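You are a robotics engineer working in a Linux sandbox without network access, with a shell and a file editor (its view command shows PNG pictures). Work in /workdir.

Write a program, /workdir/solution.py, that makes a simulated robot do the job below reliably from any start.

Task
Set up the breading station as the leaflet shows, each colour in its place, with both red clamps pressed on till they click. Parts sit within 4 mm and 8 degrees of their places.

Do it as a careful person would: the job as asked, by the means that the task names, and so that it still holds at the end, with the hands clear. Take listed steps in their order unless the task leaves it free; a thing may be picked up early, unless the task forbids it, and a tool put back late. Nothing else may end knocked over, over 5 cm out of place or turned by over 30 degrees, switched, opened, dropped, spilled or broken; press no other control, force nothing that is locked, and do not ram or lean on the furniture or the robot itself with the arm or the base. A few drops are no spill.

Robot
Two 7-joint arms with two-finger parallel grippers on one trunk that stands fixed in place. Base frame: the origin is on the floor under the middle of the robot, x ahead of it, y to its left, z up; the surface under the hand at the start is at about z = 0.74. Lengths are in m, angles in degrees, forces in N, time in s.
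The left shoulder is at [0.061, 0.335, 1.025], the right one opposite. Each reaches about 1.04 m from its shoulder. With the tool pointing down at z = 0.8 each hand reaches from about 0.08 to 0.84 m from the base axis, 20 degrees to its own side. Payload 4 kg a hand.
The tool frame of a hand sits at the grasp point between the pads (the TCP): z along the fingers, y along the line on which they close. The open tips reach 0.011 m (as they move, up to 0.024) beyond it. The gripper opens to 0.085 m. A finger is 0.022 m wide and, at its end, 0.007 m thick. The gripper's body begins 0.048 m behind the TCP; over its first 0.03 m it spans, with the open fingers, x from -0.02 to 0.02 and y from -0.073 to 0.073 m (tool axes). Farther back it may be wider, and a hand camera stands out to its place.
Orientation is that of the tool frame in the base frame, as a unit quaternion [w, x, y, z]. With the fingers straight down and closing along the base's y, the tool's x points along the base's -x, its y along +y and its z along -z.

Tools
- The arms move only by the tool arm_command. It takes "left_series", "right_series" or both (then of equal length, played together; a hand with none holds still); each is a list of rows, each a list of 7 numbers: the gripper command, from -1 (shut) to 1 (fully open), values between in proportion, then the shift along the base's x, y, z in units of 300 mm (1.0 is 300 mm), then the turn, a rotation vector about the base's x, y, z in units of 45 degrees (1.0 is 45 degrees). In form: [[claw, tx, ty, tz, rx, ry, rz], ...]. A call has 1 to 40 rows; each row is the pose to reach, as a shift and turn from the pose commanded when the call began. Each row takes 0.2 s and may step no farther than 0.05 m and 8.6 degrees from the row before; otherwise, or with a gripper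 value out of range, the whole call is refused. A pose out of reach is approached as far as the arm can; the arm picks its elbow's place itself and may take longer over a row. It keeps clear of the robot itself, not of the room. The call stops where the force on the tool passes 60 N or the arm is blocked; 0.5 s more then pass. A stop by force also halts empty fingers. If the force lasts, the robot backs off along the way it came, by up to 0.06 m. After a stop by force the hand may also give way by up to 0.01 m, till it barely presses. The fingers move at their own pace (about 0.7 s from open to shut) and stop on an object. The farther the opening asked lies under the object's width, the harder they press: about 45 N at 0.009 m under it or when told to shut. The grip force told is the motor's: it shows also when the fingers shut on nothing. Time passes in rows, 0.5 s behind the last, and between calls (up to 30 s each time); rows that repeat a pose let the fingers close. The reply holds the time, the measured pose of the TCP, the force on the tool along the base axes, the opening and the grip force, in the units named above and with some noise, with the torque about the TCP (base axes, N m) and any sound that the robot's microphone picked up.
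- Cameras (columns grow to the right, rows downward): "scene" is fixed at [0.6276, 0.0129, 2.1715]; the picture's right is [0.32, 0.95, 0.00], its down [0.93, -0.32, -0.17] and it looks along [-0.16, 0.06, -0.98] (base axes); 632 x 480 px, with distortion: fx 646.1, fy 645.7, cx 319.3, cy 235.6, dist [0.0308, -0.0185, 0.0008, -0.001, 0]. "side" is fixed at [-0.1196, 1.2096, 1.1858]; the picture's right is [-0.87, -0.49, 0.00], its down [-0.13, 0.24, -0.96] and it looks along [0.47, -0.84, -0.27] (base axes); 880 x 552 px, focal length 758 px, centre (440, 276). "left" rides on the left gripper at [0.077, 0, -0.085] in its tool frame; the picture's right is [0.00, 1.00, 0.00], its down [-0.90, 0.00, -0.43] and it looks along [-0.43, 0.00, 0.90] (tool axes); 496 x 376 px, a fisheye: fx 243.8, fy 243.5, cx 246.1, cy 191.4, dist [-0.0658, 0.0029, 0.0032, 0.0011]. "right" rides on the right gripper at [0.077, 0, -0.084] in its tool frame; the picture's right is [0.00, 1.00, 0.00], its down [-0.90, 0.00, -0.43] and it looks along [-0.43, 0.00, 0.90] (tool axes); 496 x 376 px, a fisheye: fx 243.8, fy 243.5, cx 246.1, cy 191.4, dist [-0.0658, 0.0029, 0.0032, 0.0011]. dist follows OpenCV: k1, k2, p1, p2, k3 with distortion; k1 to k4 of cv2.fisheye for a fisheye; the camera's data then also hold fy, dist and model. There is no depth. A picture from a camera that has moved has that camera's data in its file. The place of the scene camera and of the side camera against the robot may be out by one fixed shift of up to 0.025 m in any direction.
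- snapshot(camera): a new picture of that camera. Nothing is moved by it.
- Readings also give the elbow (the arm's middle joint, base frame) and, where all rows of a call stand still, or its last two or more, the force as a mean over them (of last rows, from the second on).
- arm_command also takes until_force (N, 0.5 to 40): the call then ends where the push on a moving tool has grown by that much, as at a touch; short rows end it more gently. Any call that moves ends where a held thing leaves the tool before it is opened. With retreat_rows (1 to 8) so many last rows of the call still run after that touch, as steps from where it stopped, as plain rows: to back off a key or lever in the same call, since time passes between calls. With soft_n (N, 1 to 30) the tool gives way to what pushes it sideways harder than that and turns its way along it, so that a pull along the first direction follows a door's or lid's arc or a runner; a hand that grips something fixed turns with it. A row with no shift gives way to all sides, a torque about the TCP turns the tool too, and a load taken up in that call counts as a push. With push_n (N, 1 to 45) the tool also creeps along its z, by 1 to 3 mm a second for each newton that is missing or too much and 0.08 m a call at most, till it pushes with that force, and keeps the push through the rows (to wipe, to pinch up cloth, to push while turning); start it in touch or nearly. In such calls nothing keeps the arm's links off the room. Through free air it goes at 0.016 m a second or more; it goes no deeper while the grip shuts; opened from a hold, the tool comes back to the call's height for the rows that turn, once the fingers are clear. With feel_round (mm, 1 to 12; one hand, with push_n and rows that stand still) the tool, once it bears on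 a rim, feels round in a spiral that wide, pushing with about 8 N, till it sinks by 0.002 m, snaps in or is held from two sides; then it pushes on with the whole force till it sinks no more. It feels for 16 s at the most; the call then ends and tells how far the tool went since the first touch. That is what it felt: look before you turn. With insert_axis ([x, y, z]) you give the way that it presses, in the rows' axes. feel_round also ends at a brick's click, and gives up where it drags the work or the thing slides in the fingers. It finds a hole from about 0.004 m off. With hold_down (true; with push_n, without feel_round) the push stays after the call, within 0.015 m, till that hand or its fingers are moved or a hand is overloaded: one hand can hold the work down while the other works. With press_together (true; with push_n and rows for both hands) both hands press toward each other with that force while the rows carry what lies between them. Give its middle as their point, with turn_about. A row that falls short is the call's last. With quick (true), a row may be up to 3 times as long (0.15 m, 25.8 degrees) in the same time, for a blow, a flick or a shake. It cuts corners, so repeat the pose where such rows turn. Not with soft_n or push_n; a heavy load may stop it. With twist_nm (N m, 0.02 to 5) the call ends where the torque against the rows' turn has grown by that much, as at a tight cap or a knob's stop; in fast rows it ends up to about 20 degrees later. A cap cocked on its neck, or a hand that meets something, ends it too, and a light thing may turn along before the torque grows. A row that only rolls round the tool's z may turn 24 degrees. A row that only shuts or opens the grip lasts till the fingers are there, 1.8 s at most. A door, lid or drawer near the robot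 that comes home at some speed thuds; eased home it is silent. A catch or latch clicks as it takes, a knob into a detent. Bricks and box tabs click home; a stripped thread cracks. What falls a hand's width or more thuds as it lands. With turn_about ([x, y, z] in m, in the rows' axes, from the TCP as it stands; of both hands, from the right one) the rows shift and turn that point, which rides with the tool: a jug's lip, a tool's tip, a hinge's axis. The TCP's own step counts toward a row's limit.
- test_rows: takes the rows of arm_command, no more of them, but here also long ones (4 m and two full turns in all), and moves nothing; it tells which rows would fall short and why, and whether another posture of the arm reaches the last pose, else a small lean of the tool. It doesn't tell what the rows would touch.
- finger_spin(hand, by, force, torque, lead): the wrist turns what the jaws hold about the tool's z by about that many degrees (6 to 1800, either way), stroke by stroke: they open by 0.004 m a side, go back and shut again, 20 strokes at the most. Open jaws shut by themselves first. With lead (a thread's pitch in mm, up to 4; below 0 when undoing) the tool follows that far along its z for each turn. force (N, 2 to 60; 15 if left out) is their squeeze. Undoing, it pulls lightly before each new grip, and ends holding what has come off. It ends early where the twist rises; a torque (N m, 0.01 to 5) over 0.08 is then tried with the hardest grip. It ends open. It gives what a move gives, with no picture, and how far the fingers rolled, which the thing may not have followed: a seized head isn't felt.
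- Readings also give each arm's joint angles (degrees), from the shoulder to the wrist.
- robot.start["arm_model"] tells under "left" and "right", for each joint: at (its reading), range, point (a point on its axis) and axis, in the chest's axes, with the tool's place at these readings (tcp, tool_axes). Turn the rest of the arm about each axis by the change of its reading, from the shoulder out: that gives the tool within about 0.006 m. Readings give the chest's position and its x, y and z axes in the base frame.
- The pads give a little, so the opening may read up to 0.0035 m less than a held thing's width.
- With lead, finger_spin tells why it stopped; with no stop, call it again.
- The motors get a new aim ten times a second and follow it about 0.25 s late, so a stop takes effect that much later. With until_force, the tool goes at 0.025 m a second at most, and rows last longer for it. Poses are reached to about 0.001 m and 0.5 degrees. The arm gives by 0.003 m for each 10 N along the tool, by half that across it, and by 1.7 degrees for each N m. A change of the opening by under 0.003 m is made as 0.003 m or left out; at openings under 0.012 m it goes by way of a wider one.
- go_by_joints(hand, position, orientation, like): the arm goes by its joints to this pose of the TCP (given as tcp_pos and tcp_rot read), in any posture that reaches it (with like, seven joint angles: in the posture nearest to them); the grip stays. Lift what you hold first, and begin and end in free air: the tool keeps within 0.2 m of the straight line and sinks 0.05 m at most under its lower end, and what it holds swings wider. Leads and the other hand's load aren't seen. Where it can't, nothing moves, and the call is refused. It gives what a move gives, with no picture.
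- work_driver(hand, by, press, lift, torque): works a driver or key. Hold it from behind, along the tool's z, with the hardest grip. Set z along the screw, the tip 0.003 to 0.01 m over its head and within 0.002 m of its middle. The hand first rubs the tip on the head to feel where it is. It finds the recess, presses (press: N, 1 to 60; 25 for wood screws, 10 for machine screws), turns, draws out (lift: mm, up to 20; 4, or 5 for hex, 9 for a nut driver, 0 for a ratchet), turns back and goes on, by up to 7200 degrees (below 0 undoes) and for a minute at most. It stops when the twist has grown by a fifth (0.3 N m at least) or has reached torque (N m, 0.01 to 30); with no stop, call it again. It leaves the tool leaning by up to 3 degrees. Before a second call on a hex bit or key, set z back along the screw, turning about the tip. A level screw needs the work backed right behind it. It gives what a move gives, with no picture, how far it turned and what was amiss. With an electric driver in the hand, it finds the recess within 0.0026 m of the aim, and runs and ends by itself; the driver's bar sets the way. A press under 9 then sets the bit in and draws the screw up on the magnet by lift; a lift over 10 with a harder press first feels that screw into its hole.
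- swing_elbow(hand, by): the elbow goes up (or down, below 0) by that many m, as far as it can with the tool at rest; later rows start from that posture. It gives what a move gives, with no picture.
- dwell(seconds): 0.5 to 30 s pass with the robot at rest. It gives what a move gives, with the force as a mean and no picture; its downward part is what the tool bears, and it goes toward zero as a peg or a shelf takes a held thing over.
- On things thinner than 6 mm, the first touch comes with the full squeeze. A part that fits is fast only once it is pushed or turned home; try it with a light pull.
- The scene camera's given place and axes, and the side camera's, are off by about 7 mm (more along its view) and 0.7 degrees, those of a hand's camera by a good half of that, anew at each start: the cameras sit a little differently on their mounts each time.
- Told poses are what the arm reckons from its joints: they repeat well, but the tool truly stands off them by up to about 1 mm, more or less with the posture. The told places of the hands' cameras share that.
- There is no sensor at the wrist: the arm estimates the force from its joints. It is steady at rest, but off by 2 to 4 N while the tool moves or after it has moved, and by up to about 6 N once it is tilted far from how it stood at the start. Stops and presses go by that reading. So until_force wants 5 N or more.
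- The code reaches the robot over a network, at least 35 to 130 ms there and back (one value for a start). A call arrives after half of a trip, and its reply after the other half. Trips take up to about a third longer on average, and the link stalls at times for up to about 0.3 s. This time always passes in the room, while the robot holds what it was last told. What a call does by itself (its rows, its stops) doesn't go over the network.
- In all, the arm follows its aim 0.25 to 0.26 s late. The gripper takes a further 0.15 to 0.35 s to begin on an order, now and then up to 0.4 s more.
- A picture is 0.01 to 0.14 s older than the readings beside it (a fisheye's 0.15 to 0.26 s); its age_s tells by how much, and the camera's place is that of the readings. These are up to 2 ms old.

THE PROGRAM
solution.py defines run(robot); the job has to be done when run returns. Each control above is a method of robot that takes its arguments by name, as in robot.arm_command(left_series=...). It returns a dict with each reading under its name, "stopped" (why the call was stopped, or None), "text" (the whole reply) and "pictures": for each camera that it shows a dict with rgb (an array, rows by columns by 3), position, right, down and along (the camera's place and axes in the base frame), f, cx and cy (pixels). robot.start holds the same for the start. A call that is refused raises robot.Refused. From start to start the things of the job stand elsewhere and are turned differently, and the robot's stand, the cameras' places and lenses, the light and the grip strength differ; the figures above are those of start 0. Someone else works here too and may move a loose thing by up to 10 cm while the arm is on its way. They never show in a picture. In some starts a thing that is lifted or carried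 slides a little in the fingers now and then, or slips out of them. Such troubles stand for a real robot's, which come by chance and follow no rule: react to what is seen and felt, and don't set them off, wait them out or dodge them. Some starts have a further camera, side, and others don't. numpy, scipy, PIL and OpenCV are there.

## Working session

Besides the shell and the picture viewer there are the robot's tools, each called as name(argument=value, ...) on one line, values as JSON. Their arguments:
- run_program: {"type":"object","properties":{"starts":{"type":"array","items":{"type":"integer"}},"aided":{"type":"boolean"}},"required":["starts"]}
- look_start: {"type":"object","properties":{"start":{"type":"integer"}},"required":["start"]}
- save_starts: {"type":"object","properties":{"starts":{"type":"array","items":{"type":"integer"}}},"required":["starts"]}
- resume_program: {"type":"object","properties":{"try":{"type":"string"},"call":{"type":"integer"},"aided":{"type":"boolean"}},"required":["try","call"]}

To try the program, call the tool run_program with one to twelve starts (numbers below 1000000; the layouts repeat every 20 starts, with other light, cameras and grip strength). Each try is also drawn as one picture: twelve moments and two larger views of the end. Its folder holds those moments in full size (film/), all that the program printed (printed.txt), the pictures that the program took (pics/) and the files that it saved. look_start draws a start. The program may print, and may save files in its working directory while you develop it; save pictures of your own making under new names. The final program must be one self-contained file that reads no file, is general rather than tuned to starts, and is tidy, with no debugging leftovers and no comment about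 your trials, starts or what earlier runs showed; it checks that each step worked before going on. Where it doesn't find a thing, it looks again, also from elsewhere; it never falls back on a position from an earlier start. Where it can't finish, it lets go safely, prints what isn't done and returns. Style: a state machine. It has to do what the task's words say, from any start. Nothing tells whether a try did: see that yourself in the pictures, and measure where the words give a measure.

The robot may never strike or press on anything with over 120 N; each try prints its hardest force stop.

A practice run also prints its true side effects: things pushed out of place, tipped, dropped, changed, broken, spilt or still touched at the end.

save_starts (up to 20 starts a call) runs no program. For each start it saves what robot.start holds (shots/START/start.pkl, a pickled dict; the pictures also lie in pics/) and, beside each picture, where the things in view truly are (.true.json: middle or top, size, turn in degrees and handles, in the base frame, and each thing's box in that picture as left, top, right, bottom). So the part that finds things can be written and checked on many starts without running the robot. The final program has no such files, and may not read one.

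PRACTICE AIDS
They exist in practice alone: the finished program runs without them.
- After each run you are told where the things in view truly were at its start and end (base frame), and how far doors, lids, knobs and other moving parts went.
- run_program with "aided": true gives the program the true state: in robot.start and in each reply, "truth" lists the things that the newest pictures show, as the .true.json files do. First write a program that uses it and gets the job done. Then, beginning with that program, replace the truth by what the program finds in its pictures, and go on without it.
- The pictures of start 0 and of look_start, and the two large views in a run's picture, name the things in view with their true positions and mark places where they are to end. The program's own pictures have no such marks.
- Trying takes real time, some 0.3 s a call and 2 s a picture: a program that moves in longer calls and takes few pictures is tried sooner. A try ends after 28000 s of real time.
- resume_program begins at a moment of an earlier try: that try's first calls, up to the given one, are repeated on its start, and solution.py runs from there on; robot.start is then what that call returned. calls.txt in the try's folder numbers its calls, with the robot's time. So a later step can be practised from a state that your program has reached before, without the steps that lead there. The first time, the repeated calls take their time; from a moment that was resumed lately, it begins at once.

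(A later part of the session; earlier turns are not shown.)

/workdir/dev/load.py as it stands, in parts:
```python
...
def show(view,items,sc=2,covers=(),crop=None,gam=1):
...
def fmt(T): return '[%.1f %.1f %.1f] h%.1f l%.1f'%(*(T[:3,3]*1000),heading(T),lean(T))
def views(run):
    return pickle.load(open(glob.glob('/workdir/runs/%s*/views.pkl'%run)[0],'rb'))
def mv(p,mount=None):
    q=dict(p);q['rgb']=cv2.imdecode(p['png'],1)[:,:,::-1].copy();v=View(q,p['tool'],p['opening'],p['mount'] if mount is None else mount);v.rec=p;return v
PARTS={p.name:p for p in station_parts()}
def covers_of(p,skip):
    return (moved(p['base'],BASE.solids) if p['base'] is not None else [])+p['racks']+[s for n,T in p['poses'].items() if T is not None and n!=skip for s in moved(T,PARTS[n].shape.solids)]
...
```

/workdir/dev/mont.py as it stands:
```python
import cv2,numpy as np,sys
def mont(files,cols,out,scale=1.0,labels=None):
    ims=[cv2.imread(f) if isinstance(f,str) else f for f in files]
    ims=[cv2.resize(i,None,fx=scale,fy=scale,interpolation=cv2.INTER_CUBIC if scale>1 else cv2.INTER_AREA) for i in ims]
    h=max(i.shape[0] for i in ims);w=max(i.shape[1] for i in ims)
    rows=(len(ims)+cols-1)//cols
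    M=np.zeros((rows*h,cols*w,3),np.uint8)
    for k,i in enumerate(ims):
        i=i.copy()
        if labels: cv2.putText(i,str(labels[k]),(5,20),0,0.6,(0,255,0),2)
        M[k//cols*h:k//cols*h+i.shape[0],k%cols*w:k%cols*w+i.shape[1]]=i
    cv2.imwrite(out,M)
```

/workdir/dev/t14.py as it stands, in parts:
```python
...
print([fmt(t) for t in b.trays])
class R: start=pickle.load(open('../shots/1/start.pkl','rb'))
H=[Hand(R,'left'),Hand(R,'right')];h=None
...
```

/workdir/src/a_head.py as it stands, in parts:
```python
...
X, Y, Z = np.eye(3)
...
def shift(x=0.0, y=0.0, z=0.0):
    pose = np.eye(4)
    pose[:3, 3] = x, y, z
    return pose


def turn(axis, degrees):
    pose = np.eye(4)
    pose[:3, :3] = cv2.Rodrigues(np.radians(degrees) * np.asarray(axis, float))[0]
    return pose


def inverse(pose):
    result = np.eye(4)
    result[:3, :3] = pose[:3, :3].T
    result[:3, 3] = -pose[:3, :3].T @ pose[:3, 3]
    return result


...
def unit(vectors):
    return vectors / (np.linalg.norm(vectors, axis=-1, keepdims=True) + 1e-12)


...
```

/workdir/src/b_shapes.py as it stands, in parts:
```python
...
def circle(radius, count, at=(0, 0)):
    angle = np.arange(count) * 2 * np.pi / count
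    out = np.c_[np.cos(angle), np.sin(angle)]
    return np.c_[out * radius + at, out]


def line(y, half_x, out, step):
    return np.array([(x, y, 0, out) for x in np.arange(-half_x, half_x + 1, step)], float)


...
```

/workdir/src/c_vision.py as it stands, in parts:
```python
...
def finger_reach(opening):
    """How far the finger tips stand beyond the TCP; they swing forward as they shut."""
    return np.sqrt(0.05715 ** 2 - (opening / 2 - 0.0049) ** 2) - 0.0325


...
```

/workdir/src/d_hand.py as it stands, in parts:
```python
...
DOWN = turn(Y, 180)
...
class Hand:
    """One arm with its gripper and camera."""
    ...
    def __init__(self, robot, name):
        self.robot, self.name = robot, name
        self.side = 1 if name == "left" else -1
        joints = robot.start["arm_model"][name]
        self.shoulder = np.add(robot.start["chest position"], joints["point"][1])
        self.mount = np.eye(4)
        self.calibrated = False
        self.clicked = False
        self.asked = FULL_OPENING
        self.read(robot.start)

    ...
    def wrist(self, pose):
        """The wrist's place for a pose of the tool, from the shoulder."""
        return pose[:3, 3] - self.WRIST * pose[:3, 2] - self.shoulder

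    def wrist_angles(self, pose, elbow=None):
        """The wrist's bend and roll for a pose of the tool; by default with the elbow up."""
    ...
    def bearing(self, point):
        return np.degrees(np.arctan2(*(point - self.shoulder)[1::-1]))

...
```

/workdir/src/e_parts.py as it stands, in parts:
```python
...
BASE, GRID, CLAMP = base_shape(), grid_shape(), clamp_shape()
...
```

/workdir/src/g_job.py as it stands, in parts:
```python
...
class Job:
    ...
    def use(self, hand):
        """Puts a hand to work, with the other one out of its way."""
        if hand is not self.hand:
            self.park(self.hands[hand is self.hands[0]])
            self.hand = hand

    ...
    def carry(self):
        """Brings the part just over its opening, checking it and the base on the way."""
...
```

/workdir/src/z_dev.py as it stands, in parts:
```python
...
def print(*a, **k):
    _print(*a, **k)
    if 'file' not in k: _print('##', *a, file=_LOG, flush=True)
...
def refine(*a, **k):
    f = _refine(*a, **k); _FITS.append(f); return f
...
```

```bash
cd /workdir/dev; cat > t7.py <<'E'
from load import *
V=views(sys.argv[1]);ims=[];lab=[]
for a in sys.argv[2:]:
    p=V[int(a)];v=mv(p);items=[]
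    if p['part']:
        sh=PARTS[p['part']].shape
        pose=p['tool']@p['hold'] if p['hold'] is not None else p['poses'][p['part']]
        if pose is not None: items.append((sh,pose))
    if p['base'] is not None: items.append((BASE,p['base']))
    ims.append(show(v,items,1.6,covers_of(p,p['part']),gam=.8));lab.append(a+' '+p['state'])
mont(ims,2,'../view/a.png',labels=lab)
E
python t7.py 007_start200 45 46 47 48
```

```text
(no output)
```

View /workdir/view/a.png

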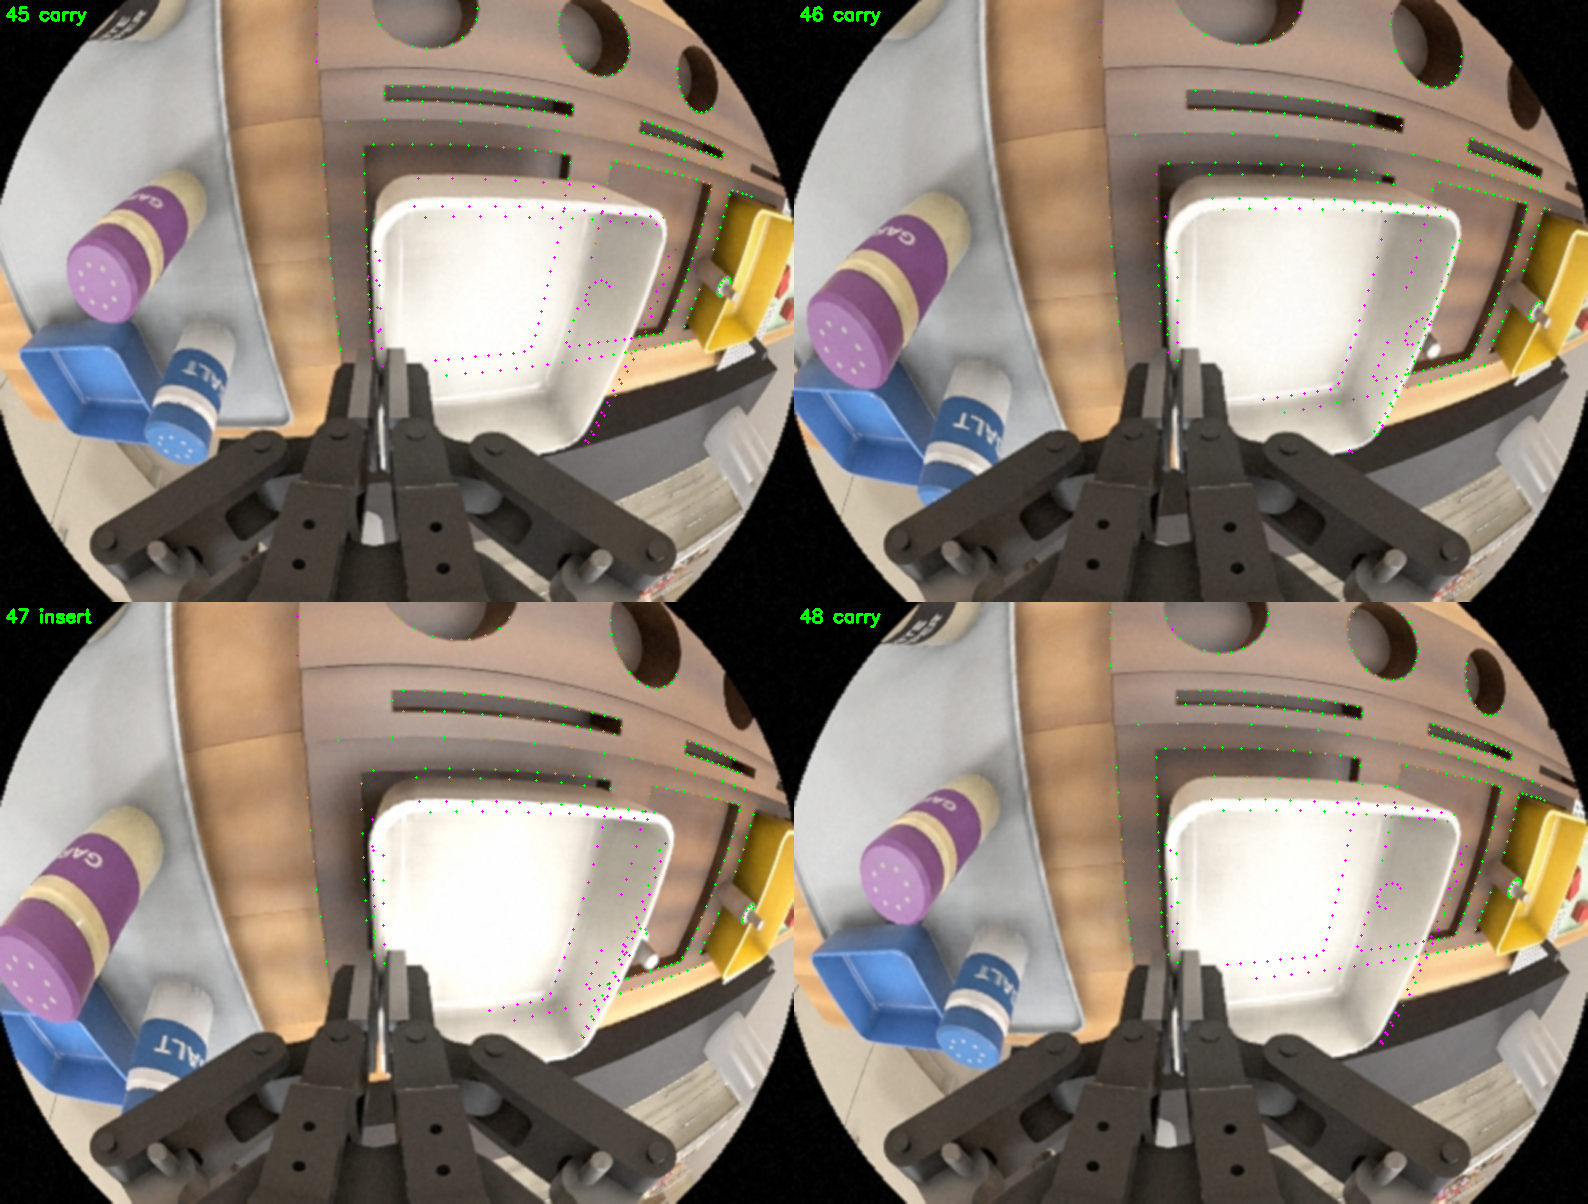

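```bash
cd /workdir/dev; cat > t16.py <<'E'
from load import *
V=views(sys.argv[1]);h0=V[int(sys.argv[2])]['hold']
for a in sys.argv[2:]:
    p=V[int(a)];v=mv(p);sh=PARTS[p['part']].shape
    pads=p['tool']@shift(z=finger_reach(p['opening'])-.01);g=p['tool']@h0;out=[]
    for st in ([0]*6,[0,0,4,0,0,0],[0,0,0,3,0,0],[0,0,0,-3,0,0],[0,0,4,-3,0,0],[3,0,3,0,0,0]):
        f=refine(sh,g,[v],(15,5,15,10,10,10),(6,4,3,2,1.5,1.5),covers_of(p,p['part']),pads,st)
        e=inverse(pads)@f.pose@inverse(g)@pads
        out.append((round(f.support,2),fmt(f.pose),(e[:3,3]*1000).round(1).tolist(),Rotation.from_matrix(e[:3,:3]).as_rotvec(degrees=True).round(1).tolist()))
    print(a,p['state'],'tool',fmt(p['tool']@DOWN))
    for o in sorted(out)[::-1][:2]: print('    ',o)
E
python t16.py 007_start200 44 45 46 47 48 49 50 51 52 53; python t16.py 007_start200 28 29 30 31
```

```text
44 grasp tool [459.3 503.8 822.5] h-91.2 l11.3
     (np.float64(0.91), '[509.5 499.7 772.1] h-0.2 l0.6', [-0.4, 0.5, 2.1], [-0.5, -0.2, -0.5])
     (np.float64(0.9), '[509.5 499.7 772.2] h-0.2 l0.6', [-0.4, 0.5, 2.1], [-0.5, -0.1, -0.5])
45 carry tool [418.6 277.4 858.5] h178.2 l11.0
     (np.float64(0.91), '[414.6 227.3 803.9] h-91.1 l0.7', [0.6, 0.8, 5.2], [1.4, -0.6, -0.5])
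     (np.float64(0.91), '[414.6 227.3 803.9] h-91.1 l0.7', [0.6, 0.8, 5.2], [1.4, -0.6, -0.5])
46 carry tool [418.2 277.8 824.8] h178.7 l11.8
     (np.float64(0.92), '[416.0 227.9 775.3] h-91.2 l0.6', [1.3, 0.3, -0.0], [3.8, -1.4, -0.1])
     (np.float64(0.92), '[416.0 227.9 775.3] h-91.2 l0.6', [1.3, 0.3, -0.0], [3.8, -1.4, -0.1])
47 insert tool [417.5 277.8 813.8] h177.9 l13.1
     (np.float64(0.85), '[414.3 224.8 767.6] h-91.6 l3.9', [1.4, 0.4, 0.7], [0.7, -1.7, 0.0])
     (np.float64(0.85), '[414.3 224.7 767.5] h-91.6 l3.9', [1.4, 0.4, 0.7], [0.7, -1.7, 0.0])
48 carry tool [417.8 277.0 858.8] h178.2 l10.3
     (np.float64(0.9), '[415.2 229.0 807.9] h-92.0 l2.5', [1.4, 0.1, -0.2], [3.7, -1.8, -0.0])
     (np.float64(0.9), '[415.2 229.0 807.9] h-92.0 l2.5', [1.4, 0.1, -0.2], [3.7, -1.8, -0.0])
49 carry tool [417.1 277.7 824.9] h178.4 l11.8
     (np.float64(0.9), '[415.0 227.7 775.8] h-91.5 l0.4', [1.5, 0.2, -0.2], [4.0, -1.8, -0.1])
     (np.float64(0.9), '[415.0 227.7 775.8] h-91.5 l0.4', [1.5, 0.2, -0.2], [4.0, -1.8, -0.1])
50 insert tool [420.0 279.1 813.0] h177.7 l11.0
     (np.float64(0.94), '[416.4 227.1 761.5] h-91.7 l1.1', [0.6, 0.8, 3.7], [2.1, -2.5, -0.4])
     (np.float64(0.94), '[416.4 227.1 761.4] h-91.7 l1.2', [0.6, 0.8, 3.8], [2.0, -2.5, -0.4])
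51 carry tool [417.2 277.2 858.5] h178.6 l11.1
     (np.float64(0.9), '[414.7 227.1 810.2] h-91.6 l0.5', [1.1, 0.3, -0.9], [4.2, -3.6, 0.1])
     (np.float64(0.9), '[414.7 227.1 810.1] h-91.6 l0.5', [1.1, 0.3, -0.9], [4.1, -3.6, 0.1])
52 carry tool [416.9 278.2 824.3] h178.5 l11.1
     (np.float64(0.92), '[414.9 228.0 776.0] h-91.6 l0.1', [1.4, 0.2, -0.8], [4.1, -3.6, -0.0])
     (np.float64(0.92), '[414.9 228.0 776.0] h-91.6 l0.1', [1.3, 0.2, -0.8], [4.1, -3.6, -0.0])
53 insert tool [419.1 281.1 812.0] h177.8 l9.9
     (np.float64(0.92), '[416.7 231.8 766.1] h-92.4 l1.0', [1.5, 0.1, -3.6], [4.1, -5.9, -0.0])
     (np.float64(0.91), '[416.7 231.9 766.2] h-92.4 l1.0', [1.5, 0.1, -3.8], [4.2, -5.9, -0.0])
28 grasp tool [620.3 494.9 823.0] h90.2 l5.0
     (np.float64(0.64), '[568.6 494.5 769.3] h0.4 l2.9', [0.2, 0.2, 6.3], [-2.1, -2.1, -0.1])
     (np.float64(0.64), '[568.6 494.5 769.2] h0.4 l2.9', [0.2, 0.2, 6.4], [-2.2, -2.1, -0.1])
29 carry tool [408.3 -70.0 858.9] h-1.7 l6.3
     (np.float64(0.9), '[408.2 -18.9 808.1] h-91.6 l2.5', [-0.4, -0.7, 3.6], [-1.3, -0.4, 0.1])
     (np.float64(0.9), '[408.2 -18.9 808.1] h-91.6 l2.5', [-0.4, -0.7, 3.5], [-1.2, -0.4, 0.1])
30 carry tool [409.3 -70.1 824.5] h-1.7 l5.9
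     (np.float64(0.89), '[409.8 -19.0 773.2] h-91.7 l2.2', [-0.1, -0.5, 3.9], [-1.4, -0.5, 0.1])
     (np.float64(0.89), '[409.7 -18.9 773.2] h-91.6 l2.2', [-0.1, -0.5, 3.9], [-1.4, -0.5, 0.1])
31 insert tool [408.5 -70.5 809.5] h-1.3 l5.8
     (np.float64(0.93), '[408.1 -21.5 761.0] h-91.1 l0.3', [0.2, -0.7, -1.1], [1.1, -0.3, -0.0])
     (np.float64(0.93), '[408.1 -21.4 760.9] h-91.0 l0.2', [0.2, -0.7, -0.8], [1.0, -0.3, -0.0])
```

```bash
cd /workdir/runs; for s in 202 204 206 205 203 207 213 214 218 219; do echo == $s; grep -E "found (left|right) clamp|plan .* clamp|trays" 007_start$s/log.txt | cut -c1-200 | awk '!s[$0]++' | head -7; done
```

```text
== 202
   identify missing: ['grid for the white pan', 'grid for the blue pan', 'grid for the yellow pan', 'left clamp', 'right clamp', 'white sign', 'blue sign', 'yellow sign', 'green spoon', 'orange spoon'
   found left clamp [376.2 -393.0 742.9] h90.3 l0.1 sup 1.00 n 168 col 0.99 merit 1.00
   found right clamp [434.4 -393.1 743.0] h90.1 l0.9 sup 0.92 n 168 col 0.89 merit 0.92
   identify missing: [] trays ['[523.9 367.9 740.2] h170.6 l0.1', '[519.0 -330.3 739.8] h-0.0 l0.0']
   plan right clamp [376.2 -393.0 742.9] h90.3 l0.1 right cost 1.98 grasp [-0.0 -0.0 28.6] h90 l0 goal [62.0 -37.0 60.0] h180.0 l0.0
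   plan left clamp [434.4 -393.1 743.0] h90.1 l0.9 None
   found left clamp [434.1 -393.0 743.0] h90.1 l1.3 sup 0.99 n 155 col 0.99 merit 0.99
== 204
   identify missing: ['grid for the white pan', 'grid for the blue pan', 'grid for the yellow pan', 'left clamp', 'right clamp', 'white sign', 'blue sign', 'yellow sign', 'green spoon', 'orange spoon'
   found left clamp [275.9 -401.3 742.3] h92.5 l0.7 sup 0.88 n 140 col 0.80 merit 0.88
   identify missing: ['right clamp'] trays ['[405.8 340.7 740.0] h177.2 l0.1', '[416.1 -332.0 739.8] h2.5 l0.1']
   found right clamp [334.0 -398.7 741.7] h92.6 l0.4 sup 0.93 n 79 col 0.99 merit 0.93
   identify missing: [] trays ['[405.8 340.7 740.0] h177.2 l0.1', '[416.1 -331.8 739.8] h2.4 l0.0']
   plan right clamp [275.9 -401.3 742.3] h92.5 l0.7 left cost 3.02 grasp [6.2 0.0 33.5] h0 l20 goal [62.0 -37.0 60.0] h180.0 l0.0
   plan left clamp [334.0 -398.7 741.7] h92.6 l0.4 None
== 206
   identify missing: ['grid for the white pan', 'grid for the blue pan', 'grid for the yellow pan', 'left clamp', 'right clamp', 'white sign', 'blue sign', 'yellow sign', 'green spoon', 'orange spoon'
   found left clamp [327.1 -442.4 743.8] h89.7 l1.1 sup 0.94 n 168 col 0.98 merit 0.94
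   found right clamp [385.0 -442.5 743.8] h89.9 l0.8 sup 0.79 n 168 col 0.59 merit 0.72
   identify missing: [] trays ['[464.8 290.6 740.1] h1.9 l0.1', '[470.0 -379.8 739.9] h-0.1 l0.1']
   identify missing: [] trays ['[470.0 -379.8 739.9] h-0.1 l0.1', '[464.0 291.1 740.2] h2.0 l0.1']
   plan left clamp [327.1 -442.4 743.8] h89.7 l1.1 right cost 2.10 grasp [-6.2 0.0 33.5] h0 l20 goal [-62.0 -37.0 60.0] h0.0 l0.0
   plan right clamp [385.0 -442.5 743.8] h89.9 l0.8 None
== 205
   identify missing: ['blue pan', 'grid for the white pan', 'grid for the blue pan', 'grid for the yellow pan', 'left clamp', 'right clamp', 'white sign', 'blue sign', 'yellow sign', 'green spoon', 'o
   found left clamp [276.5 -394.0 743.4] h90.1 l0.5 sup 0.86 n 149 col 0.82 merit 0.86
   found right clamp [333.4 -371.0 743.3] h168.3 l1.0 sup 0.74 n 166 col 0.70 merit 0.74
   identify missing: ['blue pan', 'white sign'] trays ['[415.5 350.6 740.1] h177.2 l0.1', '[419.2 -331.0 739.9] h-0.0 l0.1']
   identify missing: ['white sign'] trays ['[419.2 -331.0 739.9] h-0.0 l0.1', '[413.7 352.0 739.9] h178.1 l0.1']
   identify missing: ['white sign'] trays ['[419.2 -331.0 739.9] h-0.0 l0.1', '[415.7 350.7 740.0] h177.3 l0.1']
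   plan left clamp [276.5 -394.0 743.4] h90.1 l0.5 left cost 2.19 grasp [6.2 0.0 33.5] h0 l20 goal [-62.0 -37.0 60.0] h0.0 l0.0
== 203
   identify missing: ['grid for the white pan', 'grid for the blue pan', 'grid for the yellow pan', 'left clamp', 'right clamp', 'white sign', 'blue sign', 'yellow sign', 'green spoon', 'orange spoon'
   found left clamp [364.9 -264.4 743.2] h37.7 l1.2 sup 0.98 n 165 col 0.99 merit 0.98
   found right clamp [428.0 -282.9 743.2] h90.1 l1.0 sup 0.93 n 168 col 0.92 merit 0.93
   identify missing: [] trays ['[519.1 463.4 740.0] h172.5 l0.1', '[513.0 -220.1 739.8] h0.0 l0.1']
   plan right clamp [364.9 -264.4 743.2] h37.7 l1.2 right cost 1.25 grasp [3.1 -0.0 34.3] h180 l10 goal [62.0 -37.0 60.0] h180.0 l0.0
   plan left clamp [428.0 -282.9 743.2] h90.1 l1.0 left cost 2.41 grasp [0.0 5.7 32.1] h-90 l20 goal [-62.0 -37.0 60.0] h0.0 l0.0
   found left clamp [414.5 -233.7 743.6] h85.3 l1.0 sup 0.99 n 129 col 0.99 merit 0.99
== 207
   identify missing: ['grid for the white pan', 'grid for the blue pan', 'grid for the yellow pan', 'left clamp', 'right clamp', 'white sign', 'blue sign', 'yellow sign', 'green spoon', 'orange spoon'
   found left clamp [378.5 -342.5 743.8] h89.8 l2.6 sup 0.99 n 168 col 0.99 merit 0.99
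   found right clamp [429.0 -317.7 743.7] h67.5 l1.0 sup 0.99 n 168 col 0.99 merit 0.99
   identify missing: [] trays ['[518.6 397.3 740.2] h178.2 l0.1', '[520.6 -279.3 740.0] h0.0 l0.1']
   plan right clamp [429.0 -317.7 743.7] h67.5 l1.0 left cost 1.88 grasp [0.0 5.7 32.1] h-90 l20 goal [62.0 -37.0 60.0] h180.0 l0.0
   plan left clamp [378.5 -342.5 743.8] h89.8 l2.6 left cost 2.01 grasp [6.2 0.0 33.5] h0 l20 goal [-62.0 -37.0 60.0] h180.0 l0.0
== 213
   identify missing: ['grid for the white pan', 'grid for the blue pan', 'grid for the yellow pan', 'left clamp', 'right clamp', 'white sign', 'blue sign', 'yellow sign', 'green spoon', 'orange spoon'
   found left clamp [275.6 -217.0 742.5] h3.0 l1.5 sup 1.00 n 118 col 0.99 merit 1.00
   found right clamp [336.3 -242.7 743.2] h90.1 l1.6 sup 0.96 n 142 col 0.99 merit 0.96
   identify missing: ['orange spoon'] trays ['[404.8 477.6 740.0] h-0.6 l0.1', '[420.5 -179.8 739.8] h-0.0 l0.0']
   plan right clamp [275.6 -217.0 742.5] h3.0 l1.5 left cost 0.77 grasp [-0.0 0.0 30.1] h0 l0 goal [62.0 -37.0 60.0] h180.0 l0.0
   plan left clamp [336.3 -242.7 743.2] h90.1 l1.6 left cost 1.22 grasp [0.0 2.9 32.9] h-90 l10 goal [-62.0 -37.0 60.0] h0.0 l0.0
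   identify missing: ['orange spoon'] trays ['[404.8 477.6 740.0] h-0.6 l0.1', '[421.1 -180.2 739.8] h0.0 l0.1']
== 214
   identify missing: ['grid for the white pan', 'grid for the blue pan', 'grid for the yellow pan', 'left clamp', 'right clamp', 'white sign', 'blue sign', 'yellow sign', 'green spoon', 'orange spoon'
   found left clamp [485.3 -443.0 743.0] h90.1 l1.2 sup 1.00 n 168 col 0.99 merit 1.00
   found right clamp [427.4 -443.0 743.4] h90.2 l1.0 sup 1.00 n 168 col 0.99 merit 1.00
   identify missing: [] trays ['[572.3 278.5 739.9] h-0.1 l0.1', '[570.3 -380.1 739.9] h0.0 l0.1']
   plan right clamp [427.4 -443.0 743.4] h90.2 l1.0 right cost 1.37 grasp [-0.0 -0.0 28.6] h90 l0 goal [62.0 -37.0 60.0] h180.0 l0.0
   plan left clamp [485.3 -443.0 743.0] h90.1 l1.2 right cost 3.47 grasp [0.0 2.9 32.9] h-90 l10 goal [-62.0 -37.0 60.0] h0.0 l0.0
== 218
   identify missing: ['grid for the white pan', 'grid for the blue pan', 'grid for the yellow pan', 'left clamp', 'right clamp', 'white sign', 'blue sign', 'yellow sign', 'green spoon', 'orange spoon'
   found left clamp [485.6 -291.4 743.8] h90.1 l1.2 sup 0.99 n 168 col 0.99 merit 0.99
   found right clamp [410.9 -286.4 744.5] h85.4 l0.5 sup 0.96 n 168 col 0.99 merit 0.96
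   identify missing: [] trays ['[578.4 471.4 739.9] h172.1 l0.1', '[570.7 -228.0 740.0] h0.1 l0.0']
   plan right clamp [410.9 -286.4 744.5] h85.4 l0.5 right cost 1.37 grasp [-0.0 -2.9 32.9] h90 l10 goal [62.0 -37.0 60.0] h180.0 l0.0
   plan left clamp [485.6 -291.4 743.8] h90.1 l1.2 left cost 3.61 grasp [0.0 8.3 30.9] h-90 l30 goal [-62.0 -37.0 60.0] h0.0 l0.0
== 219
   identify missing: ['grid for the white pan', 'grid for the blue pan', 'grid for the yellow pan', 'left clamp', 'right clamp', 'white sign', 'blue sign', 'yellow sign', 'green spoon', 'orange spoon'
   found left clamp [346.2 -351.9 744.2] h91.7 l1.5 sup 1.00 n 133 col 0.99 merit 1.00
   found right clamp [276.0 -442.6 744.1] h89.9 l0.8 sup 0.83 n 168 col 0.73 merit 0.83
   identify missing: [] trays ['[432.3 299.0 740.0] h0.5 l0.2', '[418.8 -379.8 740.2] h-0.0 l0.1']
   plan right clamp [346.2 -351.9 744.2] h91.7 l1.5 right cost 1.65 grasp [-0.0 -2.9 28.4] h90 l10 goal [62.0 -37.0 60.0] h180.0 l0.0
   plan left clamp [276.0 -442.6 744.1] h89.9 l0.8 right cost 2.58 grasp [-6.2 0.0 33.5] h0 l20 goal [-62.0 -37.0 60.0] h0.0 l0.0
```

```bash
cd /workdir/runs; grep -n -B22 -A22 -m1 "did not get there" 007_start205/log.txt | cut -c1-330; echo; grep -n -B12 -A12 -m1 "did not get there" 007_start214/log.txt | cut -c1-330;  grep "plan black" 007_start214/log.txt
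```

```text
454-== press left clamp real 688
455-   251 t439 l 21 rows {'until_force': 20} -> [0.5212, -0.0528, 0.8361] F[-0.5, 0.7, 2.9] w25.9 j[15, 48, -30, 84, 8, 40, 50] STOPPED stopped in row 10 (left hand): the force on the tool changed by as much as  
456-   252 t444 l 21 rows {'until_force': 40} -> [0.5211, -0.0526, 0.8347] F[0.1, -0.1, 0.9] w25.9 j[14, 48, -30, 85, 9, 40, 50] STOPPED stopped in row 19 (left hand): the force on the tool changed by as much as  heard: snap
457-== release left clamp real 705
458-   253 t445 l 2 rows  -> [0.5211, -0.0527, 0.8336] F[0.1, -0.4, 1.9] w40.3 j[15, 49, -30, 84, 9, 40, 50]  
459-   254 t446 l 3 rows  -> [0.5211, -0.0463, 0.8532] F[-0.6, -0.6, 1.9] w40.3 j[14, 47, -30, 84, 8, 42, 50]  
460-   255 t448 l 4 rows  -> [0.5209, -0.03, 0.9003] F[-1.4, -1.3, 2.3] w40.3 j[11, 42, -32, 83, 7, 48, 51]  
461-== inspect left clamp real 711
462-   256 view 98
463-   257 t450 l 6 rows  -> [0.4608, -0.0308, 0.9304] F[0.1, -0.8, 1.1] w40.3 j[11, 34, -34, 92, 5, 46, 48]  
464-   258 view 99
465-   base True [482.0 2.4 739.6] h91.3 l0.2 sup 0.96 n 421 col 0.61 merit 0.89
466-      fit kept [520.8 -58.6 799.8] h91.3 l0.3 sup 0.93 n 78 col 0.99 merit 0.93 sh [0.1 0.1 0.3] tn [-0.  -0.5 -0. ] tries 1
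467-   off left clamp 0.3 mm 0.5 deg
468-== choose left clamp real 715
469-   plan right clamp [333.4 -371.0 743.3] h168.3 l1.0 left cost 2.81 grasp [9.0 -0.0 32.2] h180 l30 goal [62.0 -37.0 60.0] h180.0 l0.0
470-== approach right clamp real 717
471-   259 t456 l 20 rows  -> [0.3011, -0.3019, 0.9251] F[-0.2, -0.3, 1.5] w40.3 j[69, 51, -29, 63, 56, 70, 84]  
472-   260 view 100
473-      fit kept [334.5 -370.2 744.0] h168.3 l0.2 sup 0.99 n 42 col 0.98 merit 0.99 sh [1.2 0.7 0. ] tn [-0.2 -0.1  0.1] tries 1
474-   track right clamp True newest 0.99 n 42
475-   261 t458 l 10 rows  -> [0.2921, -0.3611, 0.8537] F[-0.5, 0.3, 1.9] w40.3 j[74, 64, -26, 49, 57, 71, 86]  left hand out of reach, approached as far as the arm can: row 8 (row 8: the arm would meet the other arm; short by 0.017 m and 0.0 degrees)
476:## right clamp: the hand did not get there
477-== choose right clamp real 728
478-   plan right clamp [334.5 -370.2 744.0] h168.3 l0.2 left cost 2.70 grasp [9.0 -0.0 32.2] h180 l30 goal [62.0 -37.0 60.0] h180.0 l0.0
479-== approach right clamp real 729
480-   262 t462 l 8 rows  -> [0.3028, -0.3019, 0.926] F[0.5, -0.5, 1.8] w40.3 j[68, 52, -30, 62, 56, 71, 86]  
481-   263 view 101
482-      fit kept [333.9 -370.2 744.0] h168.5 l0.1 sup 0.99 n 42 col 0.98 merit 0.99 sh [-0.7 -0.  -0. ] tn [-0.1 -0.   0.2] tries 1
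483-   track right clamp True newest 0.99 n 42
484-   264 t464 l 10 rows  -> [0.2908, -0.3613, 0.8528] F[-0.4, -1.8, 2.1] w40.3 j[74, 64, -27, 48, 57, 72, 87]  left hand out of reach, approached as far as the arm can: row 8 (row 8: the arm would meet the other arm; short by 0.016 m and 0.0 degrees)
485-## right clamp: the hand did not get there
486-== choose right clamp real 737
487-   plan right clamp [333.9 -370.2 744.0] h168.5 l0.1 left cost 2.73 grasp [9.0 -0.0 32.2] h180 l30 goal [62.0 -37.0 60.0] h180.0 l0.0
488-== approach right clamp real 738
489-   265 t467 l 8 rows  -> [0.3023, -0.3025, 0.9246] F[-1.0, 0.2, 2.2] w40.3 j[69, 52, -29, 62, 56, 72, 86]  
490-   266 view 102
491-      fit kept [334.0 -370.3 744.0] h168.4 l0.1 sup 0.91 n 42 col 0.98 merit 0.91 sh [ 0.1 -0.1 -0. ] tn [-0.1 -0.  -0.2] tries 1
492-   track right clamp True newest 0.91 n 42
493-   267 t469 l 10 rows  -> [0.2915, -0.3617, 0.8522] F[0.2, -0.9, 2.7] w40.3 j[74, 64, -27, 47, 56, 72, 87]  left hand out of reach, approached as far as the arm can: row 8 (row 8: the arm would meet the other arm; short by 0.015 m and 0.0 degrees)
494-## right clamp: the hand did not get there
495-== choose right clamp real 746
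496-   plan right clamp [334.0 -370.3 744.0] h168.4 l0.1 left cost 2.72 grasp [9.0 -0.0 32.2] h180 l30 goal [62.0 -37.0 60.0] h180.0 l0.0
497-== approach right clamp real 747
498-   268 t473 l 8 rows  -> [0.3023, -0.302, 0.9241] F[0.3, -0.1, 0.4] w40.3 j[68, 52, -30, 62, 56, 71, 86]  

616-   329 view 126
617-      fit kept [627.4 214.1 744.1] h-1.0 l0.6 sup 0.83 n 170 col 0.87 merit 0.83 sh [0.1 0.  0.1] tn [ 0.1 -0.6 -1. ] tries 8
618-   track black shaker True newest 0.86 n 64
619-   330 t522 l 3 rows {'until_force': 8} -> [0.6242, 0.2155, 0.8337] F[-0.7, -0.1, 0.0] w50.7 j[152, -69, 100, 89, 74, 72, -27]  
620-   331 t524 l 2 rows  -> [0.6244, 0.2154, 0.8341] F[-0.7, -0.6, 0.5] w36.7 j[152, -69, 100, 89, 73, 72, -27]  
621-   332 t526 l 8 rows  -> [0.6243, 0.2153, 0.8644] F[-1.0, -0.1, -2.2] w36.7 j[152, -66, 98, 87, 71, 74, -26]  
622-   333 view 127
623-      fit kept [626.6 213.3 774.1] h-0.9 l0.5 sup 0.88 n 51 col 0.98 merit 0.88 sh [ 0.1 -0.2  0.4] tn [-0.8 -0.3 -0.2] tries 2
624-== carry black shaker real 884
625-   334 t529 l 16 rows  -> [0.6642, 0.0691, 0.9596] F[-1.2, -0.2, -0.7] w36.7 j[175, -67, 90, 58, 74, 92, -24]  left hand out of reach, approached as far as the arm can: row 11 (row 11: joint 1 at its end (1 is at the shoulder); short by 0.023 m and 0.0 degrees)
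626-   335 view 128
627-      fit kept [666.8 67.6 869.2] h-0.4 l0.5 sup 0.85 n 51 col 0.98 merit 0.85 sh [-0.3 -0.3 -0. ] tn [-0.1  0.2 -0.1] tries 2
628:## black shaker: the hand did not get there
629-== carry black shaker real 891
630-   336 t530 l 8 rows  -> [0.6641, 0.0694, 0.9599] F[-1.0, -0.1, -0.8] w36.7 j[175, -67, 90, 58, 74, 92, -24]  left hand out of reach, approached as far as the arm can: row 2 (row 2: joint 1 at its end (1 is at the shoulder); short by 0.016 m and 0.0 degrees)
631-   337 view 129
632-      fit kept [666.7 67.7 869.5] h-0.3 l0.5 sup 0.89 n 51 col 0.98 merit 0.89 sh [0.1 0.1 0.1] tn [ 0.   0.  -0.1] tries 1
633-## black shaker: the hand did not get there
634-== carry black shaker real 894
635-   338 t532 l 8 rows  -> [0.665, 0.0689, 0.9593] F[-1.5, -0.2, -0.5] w36.7 j[176, -67, 91, 58, 74, 92, -24]  left hand out of reach, approached as far as the arm can: row 2 (row 2: joint 1 at its end (1 is at the shoulder); short by 0.016 m and 0.0 degrees)
636-   339 view 130
637-      fit kept [668.0 67.2 869.0] h-0.2 l0.5 sup 0.83 n 51 col 0.98 merit 0.83 sh [ 0.3 -0.2 -0. ] tn [ 0.   0.  -0.1] tries 2
638-## black shaker: the hand did not get there
639-== carry black shaker real 897
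640-   340 t533 l 8 rows  -> [0.6651, 0.0686, 0.9602] F[-1.4, -0.7, -0.7] w36.7 j[175, -67, 91, 58, 74, 92, -25]  left hand out of reach, approached as far as the arm can: row 2 (row 2: joint 1 at its end (1 is at the shoulder); short by 0.016 m and 0.0 degrees)
   plan black shaker [626.5 215.0 744.3] h-0.6 l0.6 left cost 0.45 grasp [-2.0 1.1 89.9] h150 l10 goal [-75.0 87.0 20.0] h90.0 l0.0
```

```bash
cd /workdir/dev; cat > t17.py <<'E'
from load import *
import re
S=pickle.load(open('../shots/1/start.pkl','rb'))
for n in ('left','right'):
    m=S['arm_model'][n];print(n);[print('  ',k,np.round(m[k],3).tolist()) for k in m]
class R: start=S
H={'l':Hand(R,'left'),'r':Hand(R,'right')}
def fk(n,q):
    m=S['arm_model'][n];T=np.eye(4);P=[]
    for a,p,ax,v in zip(m['at'],m['point'],m['axis'],q):
        P.append(carry(T,p));T=T@shift(*p)@turn(ax,v-a)@shift(*-np.array(p))
    t=shift(*m['tcp']);t[:3,:3]=np.array(m['tool_axes']).T
    return shift(*S['chest position'])@T@t,np.array(P)+S['chest position']
rows=[]
for f in sorted(glob.glob('../runs/007*/log.txt')):
    for l in open(f):
        g=re.match(r'\s+(\d+) t\d+ ([lr]) .*-> (\[.*?\]) F.* j(\[.*?\])',l)
        if g:
            h=H[g[2]];q=eval(g[4]);T,P=fk(h.name,q);w=h.wrist(T);e=P[3]-h.shoulder;a=unit(w);up=unit(Z-a[2]*a)
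            sw=np.degrees(np.arctan2(e@np.cross(up,a),e@up))*h.side
            rows.append((int(f[-11:-8]),h.side,int(g[1]),h.bearing(w+h.shoulder)*h.side,np.linalg.norm(w),sw,h.wrist_angles(T)[1],*q,np.linalg.norm(T[:3,3]-eval(g[3]))))
A=np.array(rows);np.save('joints.npy',A);print(A[:,-1].mean())
import matplotlib;matplotlib.use('Agg');import matplotlib.pyplot as plt
fig,ax=plt.subplots(2,3,figsize=(17,10))
for i,s in enumerate((1,-1)):
    B=A[A[:,1]==s]
    ax[i,0].scatter(B[:,3],B[:,5],c=B[:,4],s=4);ax[i,0].set_title('swivel(out+) vs bearing(out+), c=span')
    ax[i,1].scatter(B[:,6],B[:,5],c=B[:,3],s=4);ax[i,1].set_title('swivel vs roll c=bearing')
    ax[i,2].scatter(B[:,7],B[:,8],c=B[:,0],s=4,cmap='tab20');ax[i,2].set_title('j2 vs j1')
plt.tight_layout();plt.savefig('../view/a.png',dpi=80)
E
python t17.py
```

```text
left
   at [39.67, 19.77, -7.14, 84.08, 2.51, 76.3, 132.99]
   range [[-175.0, 175.0], [-126.0, 126.0], [-175.0, 175.0], [2.0, 145.0], [-175.0, 175.0], [-117.0, 117.0], [-175.0, 175.0]]
   point [[0.06, 0.33, -0.128], [0.063, 0.334, 0.0], [0.122, 0.294, 0.198], [0.172, 0.244, 0.396], [0.306, 0.091, 0.347], [0.376, 0.016, 0.322], [0.376, 0.016, 0.155]]
   axis [[0.0, 0.0, -1.0], [0.638, 0.77, 0.0], [0.26, -0.216, 0.941], [0.723, 0.689, -0.042], [0.663, -0.71, -0.237], [0.731, 0.682, 0.0], [0.0, 0.0, -1.0]]Traceback (most recent call last):
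  File "/workdir/dev/t17.py", line 5, in <module>
    m=S['arm_model'][n];print(n);[print('  ',k,np.round(m[k],3).tolist()) for k in m]
                                               ~~~~~~~~^^^^^^^^
    return _wrapfunc(a, 'round', decimals=decimals, out=out)
    return _wrapit(obj, method, *args, **kwds)
    result = getattr(arr, method)(*args, **kwds)
numpy._core._exceptions._UFuncOutputCastingError: Cannot cast ufunc 'multiply' output from dtype('float64') to dtype('bool') with casting rule 'same_kind'
```

View /workdir/view/a.png

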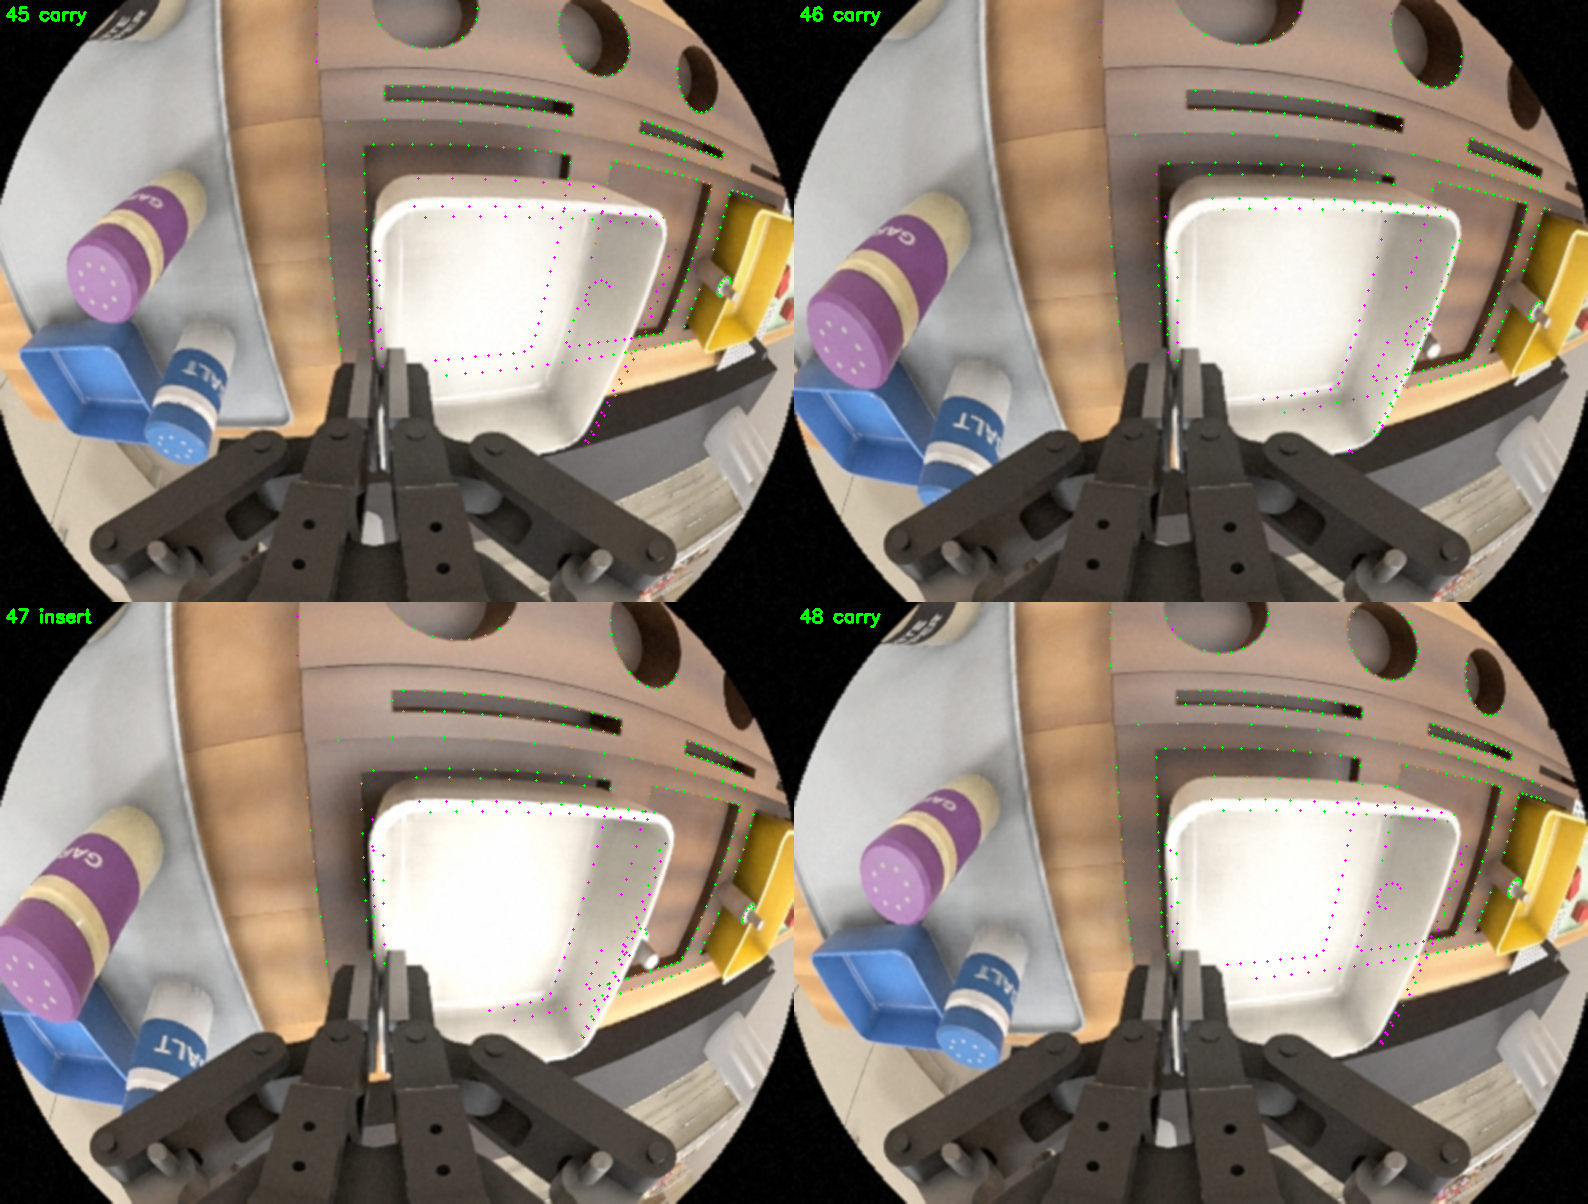

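```bash
cd /workdir/dev; sed -i "s/m=S\['arm_model'\]\[n\];print(n);.*/print([(k,v) for k,v in S['arm_model'][n].items() if k not in ('point','axis','at')])/" t17.py; python t17.py
```

```text
[('range', [[-175.0, 175.0], [-126.0, 126.0], [-175.0, 175.0], [2.0, 145.0], [-175.0, 175.0], [-117.0, 117.0], [-175.0, 175.0]]), ('slides', [False, False, False, False, False, False, False]), ('tcp', [0.3761, 0.016, 0.0125]), ('tool_axes', [[-1.0, -0.0005, -0.0003], [-0.0005, 1.0, 0.0004], [0.0003, 0.0004, -1.0]])]
[('range', [[-175.0, 175.0], [-126.0, 126.0], [-175.0, 175.0], [2.0, 145.0], [-175.0, 175.0], [-117.0, 117.0], [-175.0, 175.0]]), ('slides', [False, False, False, False, False, False, False]), ('tcp', [0.5202, -0.3503, -0.0007]), ('tool_axes', [[-1.0, -0.0005, -0.0016], [-0.0005, 1.0, 0.0002], [0.0016, 0.0002, -1.0]])]
0.0050514671607194755Traceback (most recent call last):
  File "/workdir/dev/t17.py", line 23, in <module>
    import matplotlib;matplotlib.use('Agg');import matplotlib.pyplot as plt
    ^^^^^^^^^^^^^^^^^
ModuleNotFoundError: No module named 'matplotlib'
```

```bash
cd /workdir/dev; cat > plot.py <<'E'
import cv2,numpy as np
def sc(x,y,c,title,W=520,H=400):
    im=np.full((H,W,3),255,np.uint8);x=np.array(x,float);y=np.array(y,float);c=np.array(c,float)
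    X=lambda v:45+(v-x.min())/(np.ptp(x)+1e-9)*(W-60);Y=lambda v:H-25-(v-y.min())/(np.ptp(y)+1e-9)*(H-50)
    for v in np.linspace(x.min(),x.max(),7): cv2.line(im,(int(X(v)),20),(int(X(v)),H-20),(225,)*3);cv2.putText(im,'%.3g'%v,(int(X(v))-15,H-6),0,.4,(0,0,0))
    for v in np.linspace(y.min(),y.max(),7): cv2.line(im,(40,int(Y(v))),(W,int(Y(v))),(225,)*3);cv2.putText(im,'%.3g'%v,(2,int(Y(v))+4),0,.4,(0,0,0))
    C=cv2.applyColorMap(((c-c.min())/(np.ptp(c)+1e-9)*255).astype(np.uint8)[:,None],cv2.COLORMAP_JET)[:,0]
    for a,b,k in zip(x,y,C): cv2.circle(im,(int(X(a)),int(Y(b))),2,k.tolist(),-1)
    cv2.putText(im,title+' c %.3g..%.3g'%(c.min(),c.max()),(45,14),0,.45,(0,0,0));return im
E
python - <<'E'
from plot import *
A=np.load('joints.npy');R=[]
for s in (1,-1):
    B=A[A[:,1]==s]
    R.append(np.hstack([sc(B[:,3],B[:,5],B[:,4],'swivel(out+) vs bearing(out+), span'),sc(B[:,6],B[:,5],B[:,3],'swivel vs roll, bearing'),sc(B[:,7],B[:,8],B[:,0],'j2 vs j1, start')]))
cv2.imwrite('../view/a.png',np.vstack(R))
for r in A[(A[:,0]==214)&(A[:,1]==1)]:
    if r[2]<30 or r[2]>125 or r[8]<12: print(r[2:7].round(2),r[7:14])
E
```

```text
[  2.   -27.17   0.62   1.58 127.75] [ 26.  37.  -1.  66. -12.  86. 128.]
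[  4.   -50.39   0.59  -3.09 109.42] [ 53.  38.   6.  74.  11.  62. 113.]
[  6.   -34.25   0.7    7.11 120.31] [ 32.  60.  -6.  38. -14.  93. 119.]
[  8.   -21.6    0.61  -0.5   85.49] [ 22.  46.   2.  68. -29.  62.  87.]
[ 10.   -26.85   0.49 -15.95  -0.56] [ 46.  32.  30.  98. -29.  36.  25.]
[ 12.   -29.54   0.68 -27.7  -23.25] [ 40.  55.  34.  44. -31. 101. -11.]
[ 14.   -50.72   0.69 -42.69 -79.44] [ 64.  62.  49.  41. -29.  82. -62.]
[  16.    -38.22    0.69  -53.45 -131.62] [  54.   65.   60.   42.  -32.   98. -110.]
[  18.    -33.4     0.66  -47.04 -131.31] [  53.   56.   57.   53.  -45.   89. -109.]
[ 20.   -15.25   0.44  -7.94  56.12] [ 33.  18.  24. 109. -19.  50.  67.]
[ 21.    -4.81   0.43  -4.15 116.31] [ 15.  17.  14. 110. -18.  59. 122.]
[23.    8.91  0.38 -5.91 55.43] [ 17.  10.  31. 121. -20.  45.  65.]
[ 25.    -3.06   0.49 -26.28 -50.78] [ 36.  31.  51.  98. -22.  53. -21.]
[  27.    -16.42    0.55  -44.85 -112.66] [ 51.  45.  66.  85. -29.  73. -76.]
[ 29.    50.82   0.5  -28.59 -77.09] [  6.  21.  79.  96. -21.  80. -52.]
[125.    50.47   0.5   34.06 -89.77] [  70.  -26.   97.   97.   26.   81. -117.]
[322.   -14.63   0.53  66.     8.64] [152. -58.  94.  90.  63.  80. -38.]
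[323.   -16.6    0.54  67.01  13.99] [155. -59.  94.  88.  65.  80. -32.]
[325.    -9.94   0.54  69.23  22.85] [150. -63.  95.  87.  68.  78. -25.]
[327.    -9.45   0.53  68.82  23.32] [150. -66.  98.  89.  71.  74. -27.]
[328.   -10.95   0.53  69.2   23.94] [152. -69. 100.  90.  74.  71. -29.]
[330.   -10.59   0.53  69.26  24.44] [152. -69. 100.  89.  74.  72. -27.]
[331.   -10.59   0.53  69.26  24.81] [152. -69. 100.  89.  73.  72. -27.]
[332.   -10.73   0.54  68.98  23.33] [152. -66.  98.  87.  71.  74. -26.]
[334.   -22.96   0.65  79.75   8.28] [175. -67.  90.  58.  74.  92. -24.]
[336.   -22.96   0.65  79.75   8.28] [175. -67.  90.  58.  74.  92. -24.]
[338.   -23.9    0.65  78.84   7.77] [176. -67.  91.  58.  74.  92. -24.]
[340.   -22.89   0.65  78.84   6.77] [175. -67.  91.  58.  74.  92. -25.]
[342.   -23.9    0.65  78.84   6.4 ] [176. -67.  91.  58.  75.  92. -25.]
[344.   -22.89   0.65  78.84   7.4 ] [175. -67.  91.  58.  75.  92. -24.]
[346.   -23.9    0.65  78.84   7.4 ] [176. -67.  91.  58.  75.  92. -24.]
[348.   -22.89   0.65  78.84   6.4 ] [175. -67.  91.  58.  75.  92. -25.]
[350.   -22.89   0.65  78.84   6.4 ] [175. -67.  91.  58.  75.  92. -25.]
[352.   -23.09   0.62  78.29   6.68] [173. -73.  94.  66.  78.  84. -30.]
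[353.   -23.09   0.62  78.29   6.68] [173. -73.  94.  66.  78.  84. -30.]
[354.   -23.45   0.62  78.11   7.58] [173. -71.  93.  66.  77.  85. -29.]
[355.   -23.38   0.63  77.08   6.66] [173. -67.  92.  64.  74.  89. -28.]
[356.    50.47   0.5   76.8  -28.45] [ 77. -52.  69.  96.  49. 102. -84.]
```

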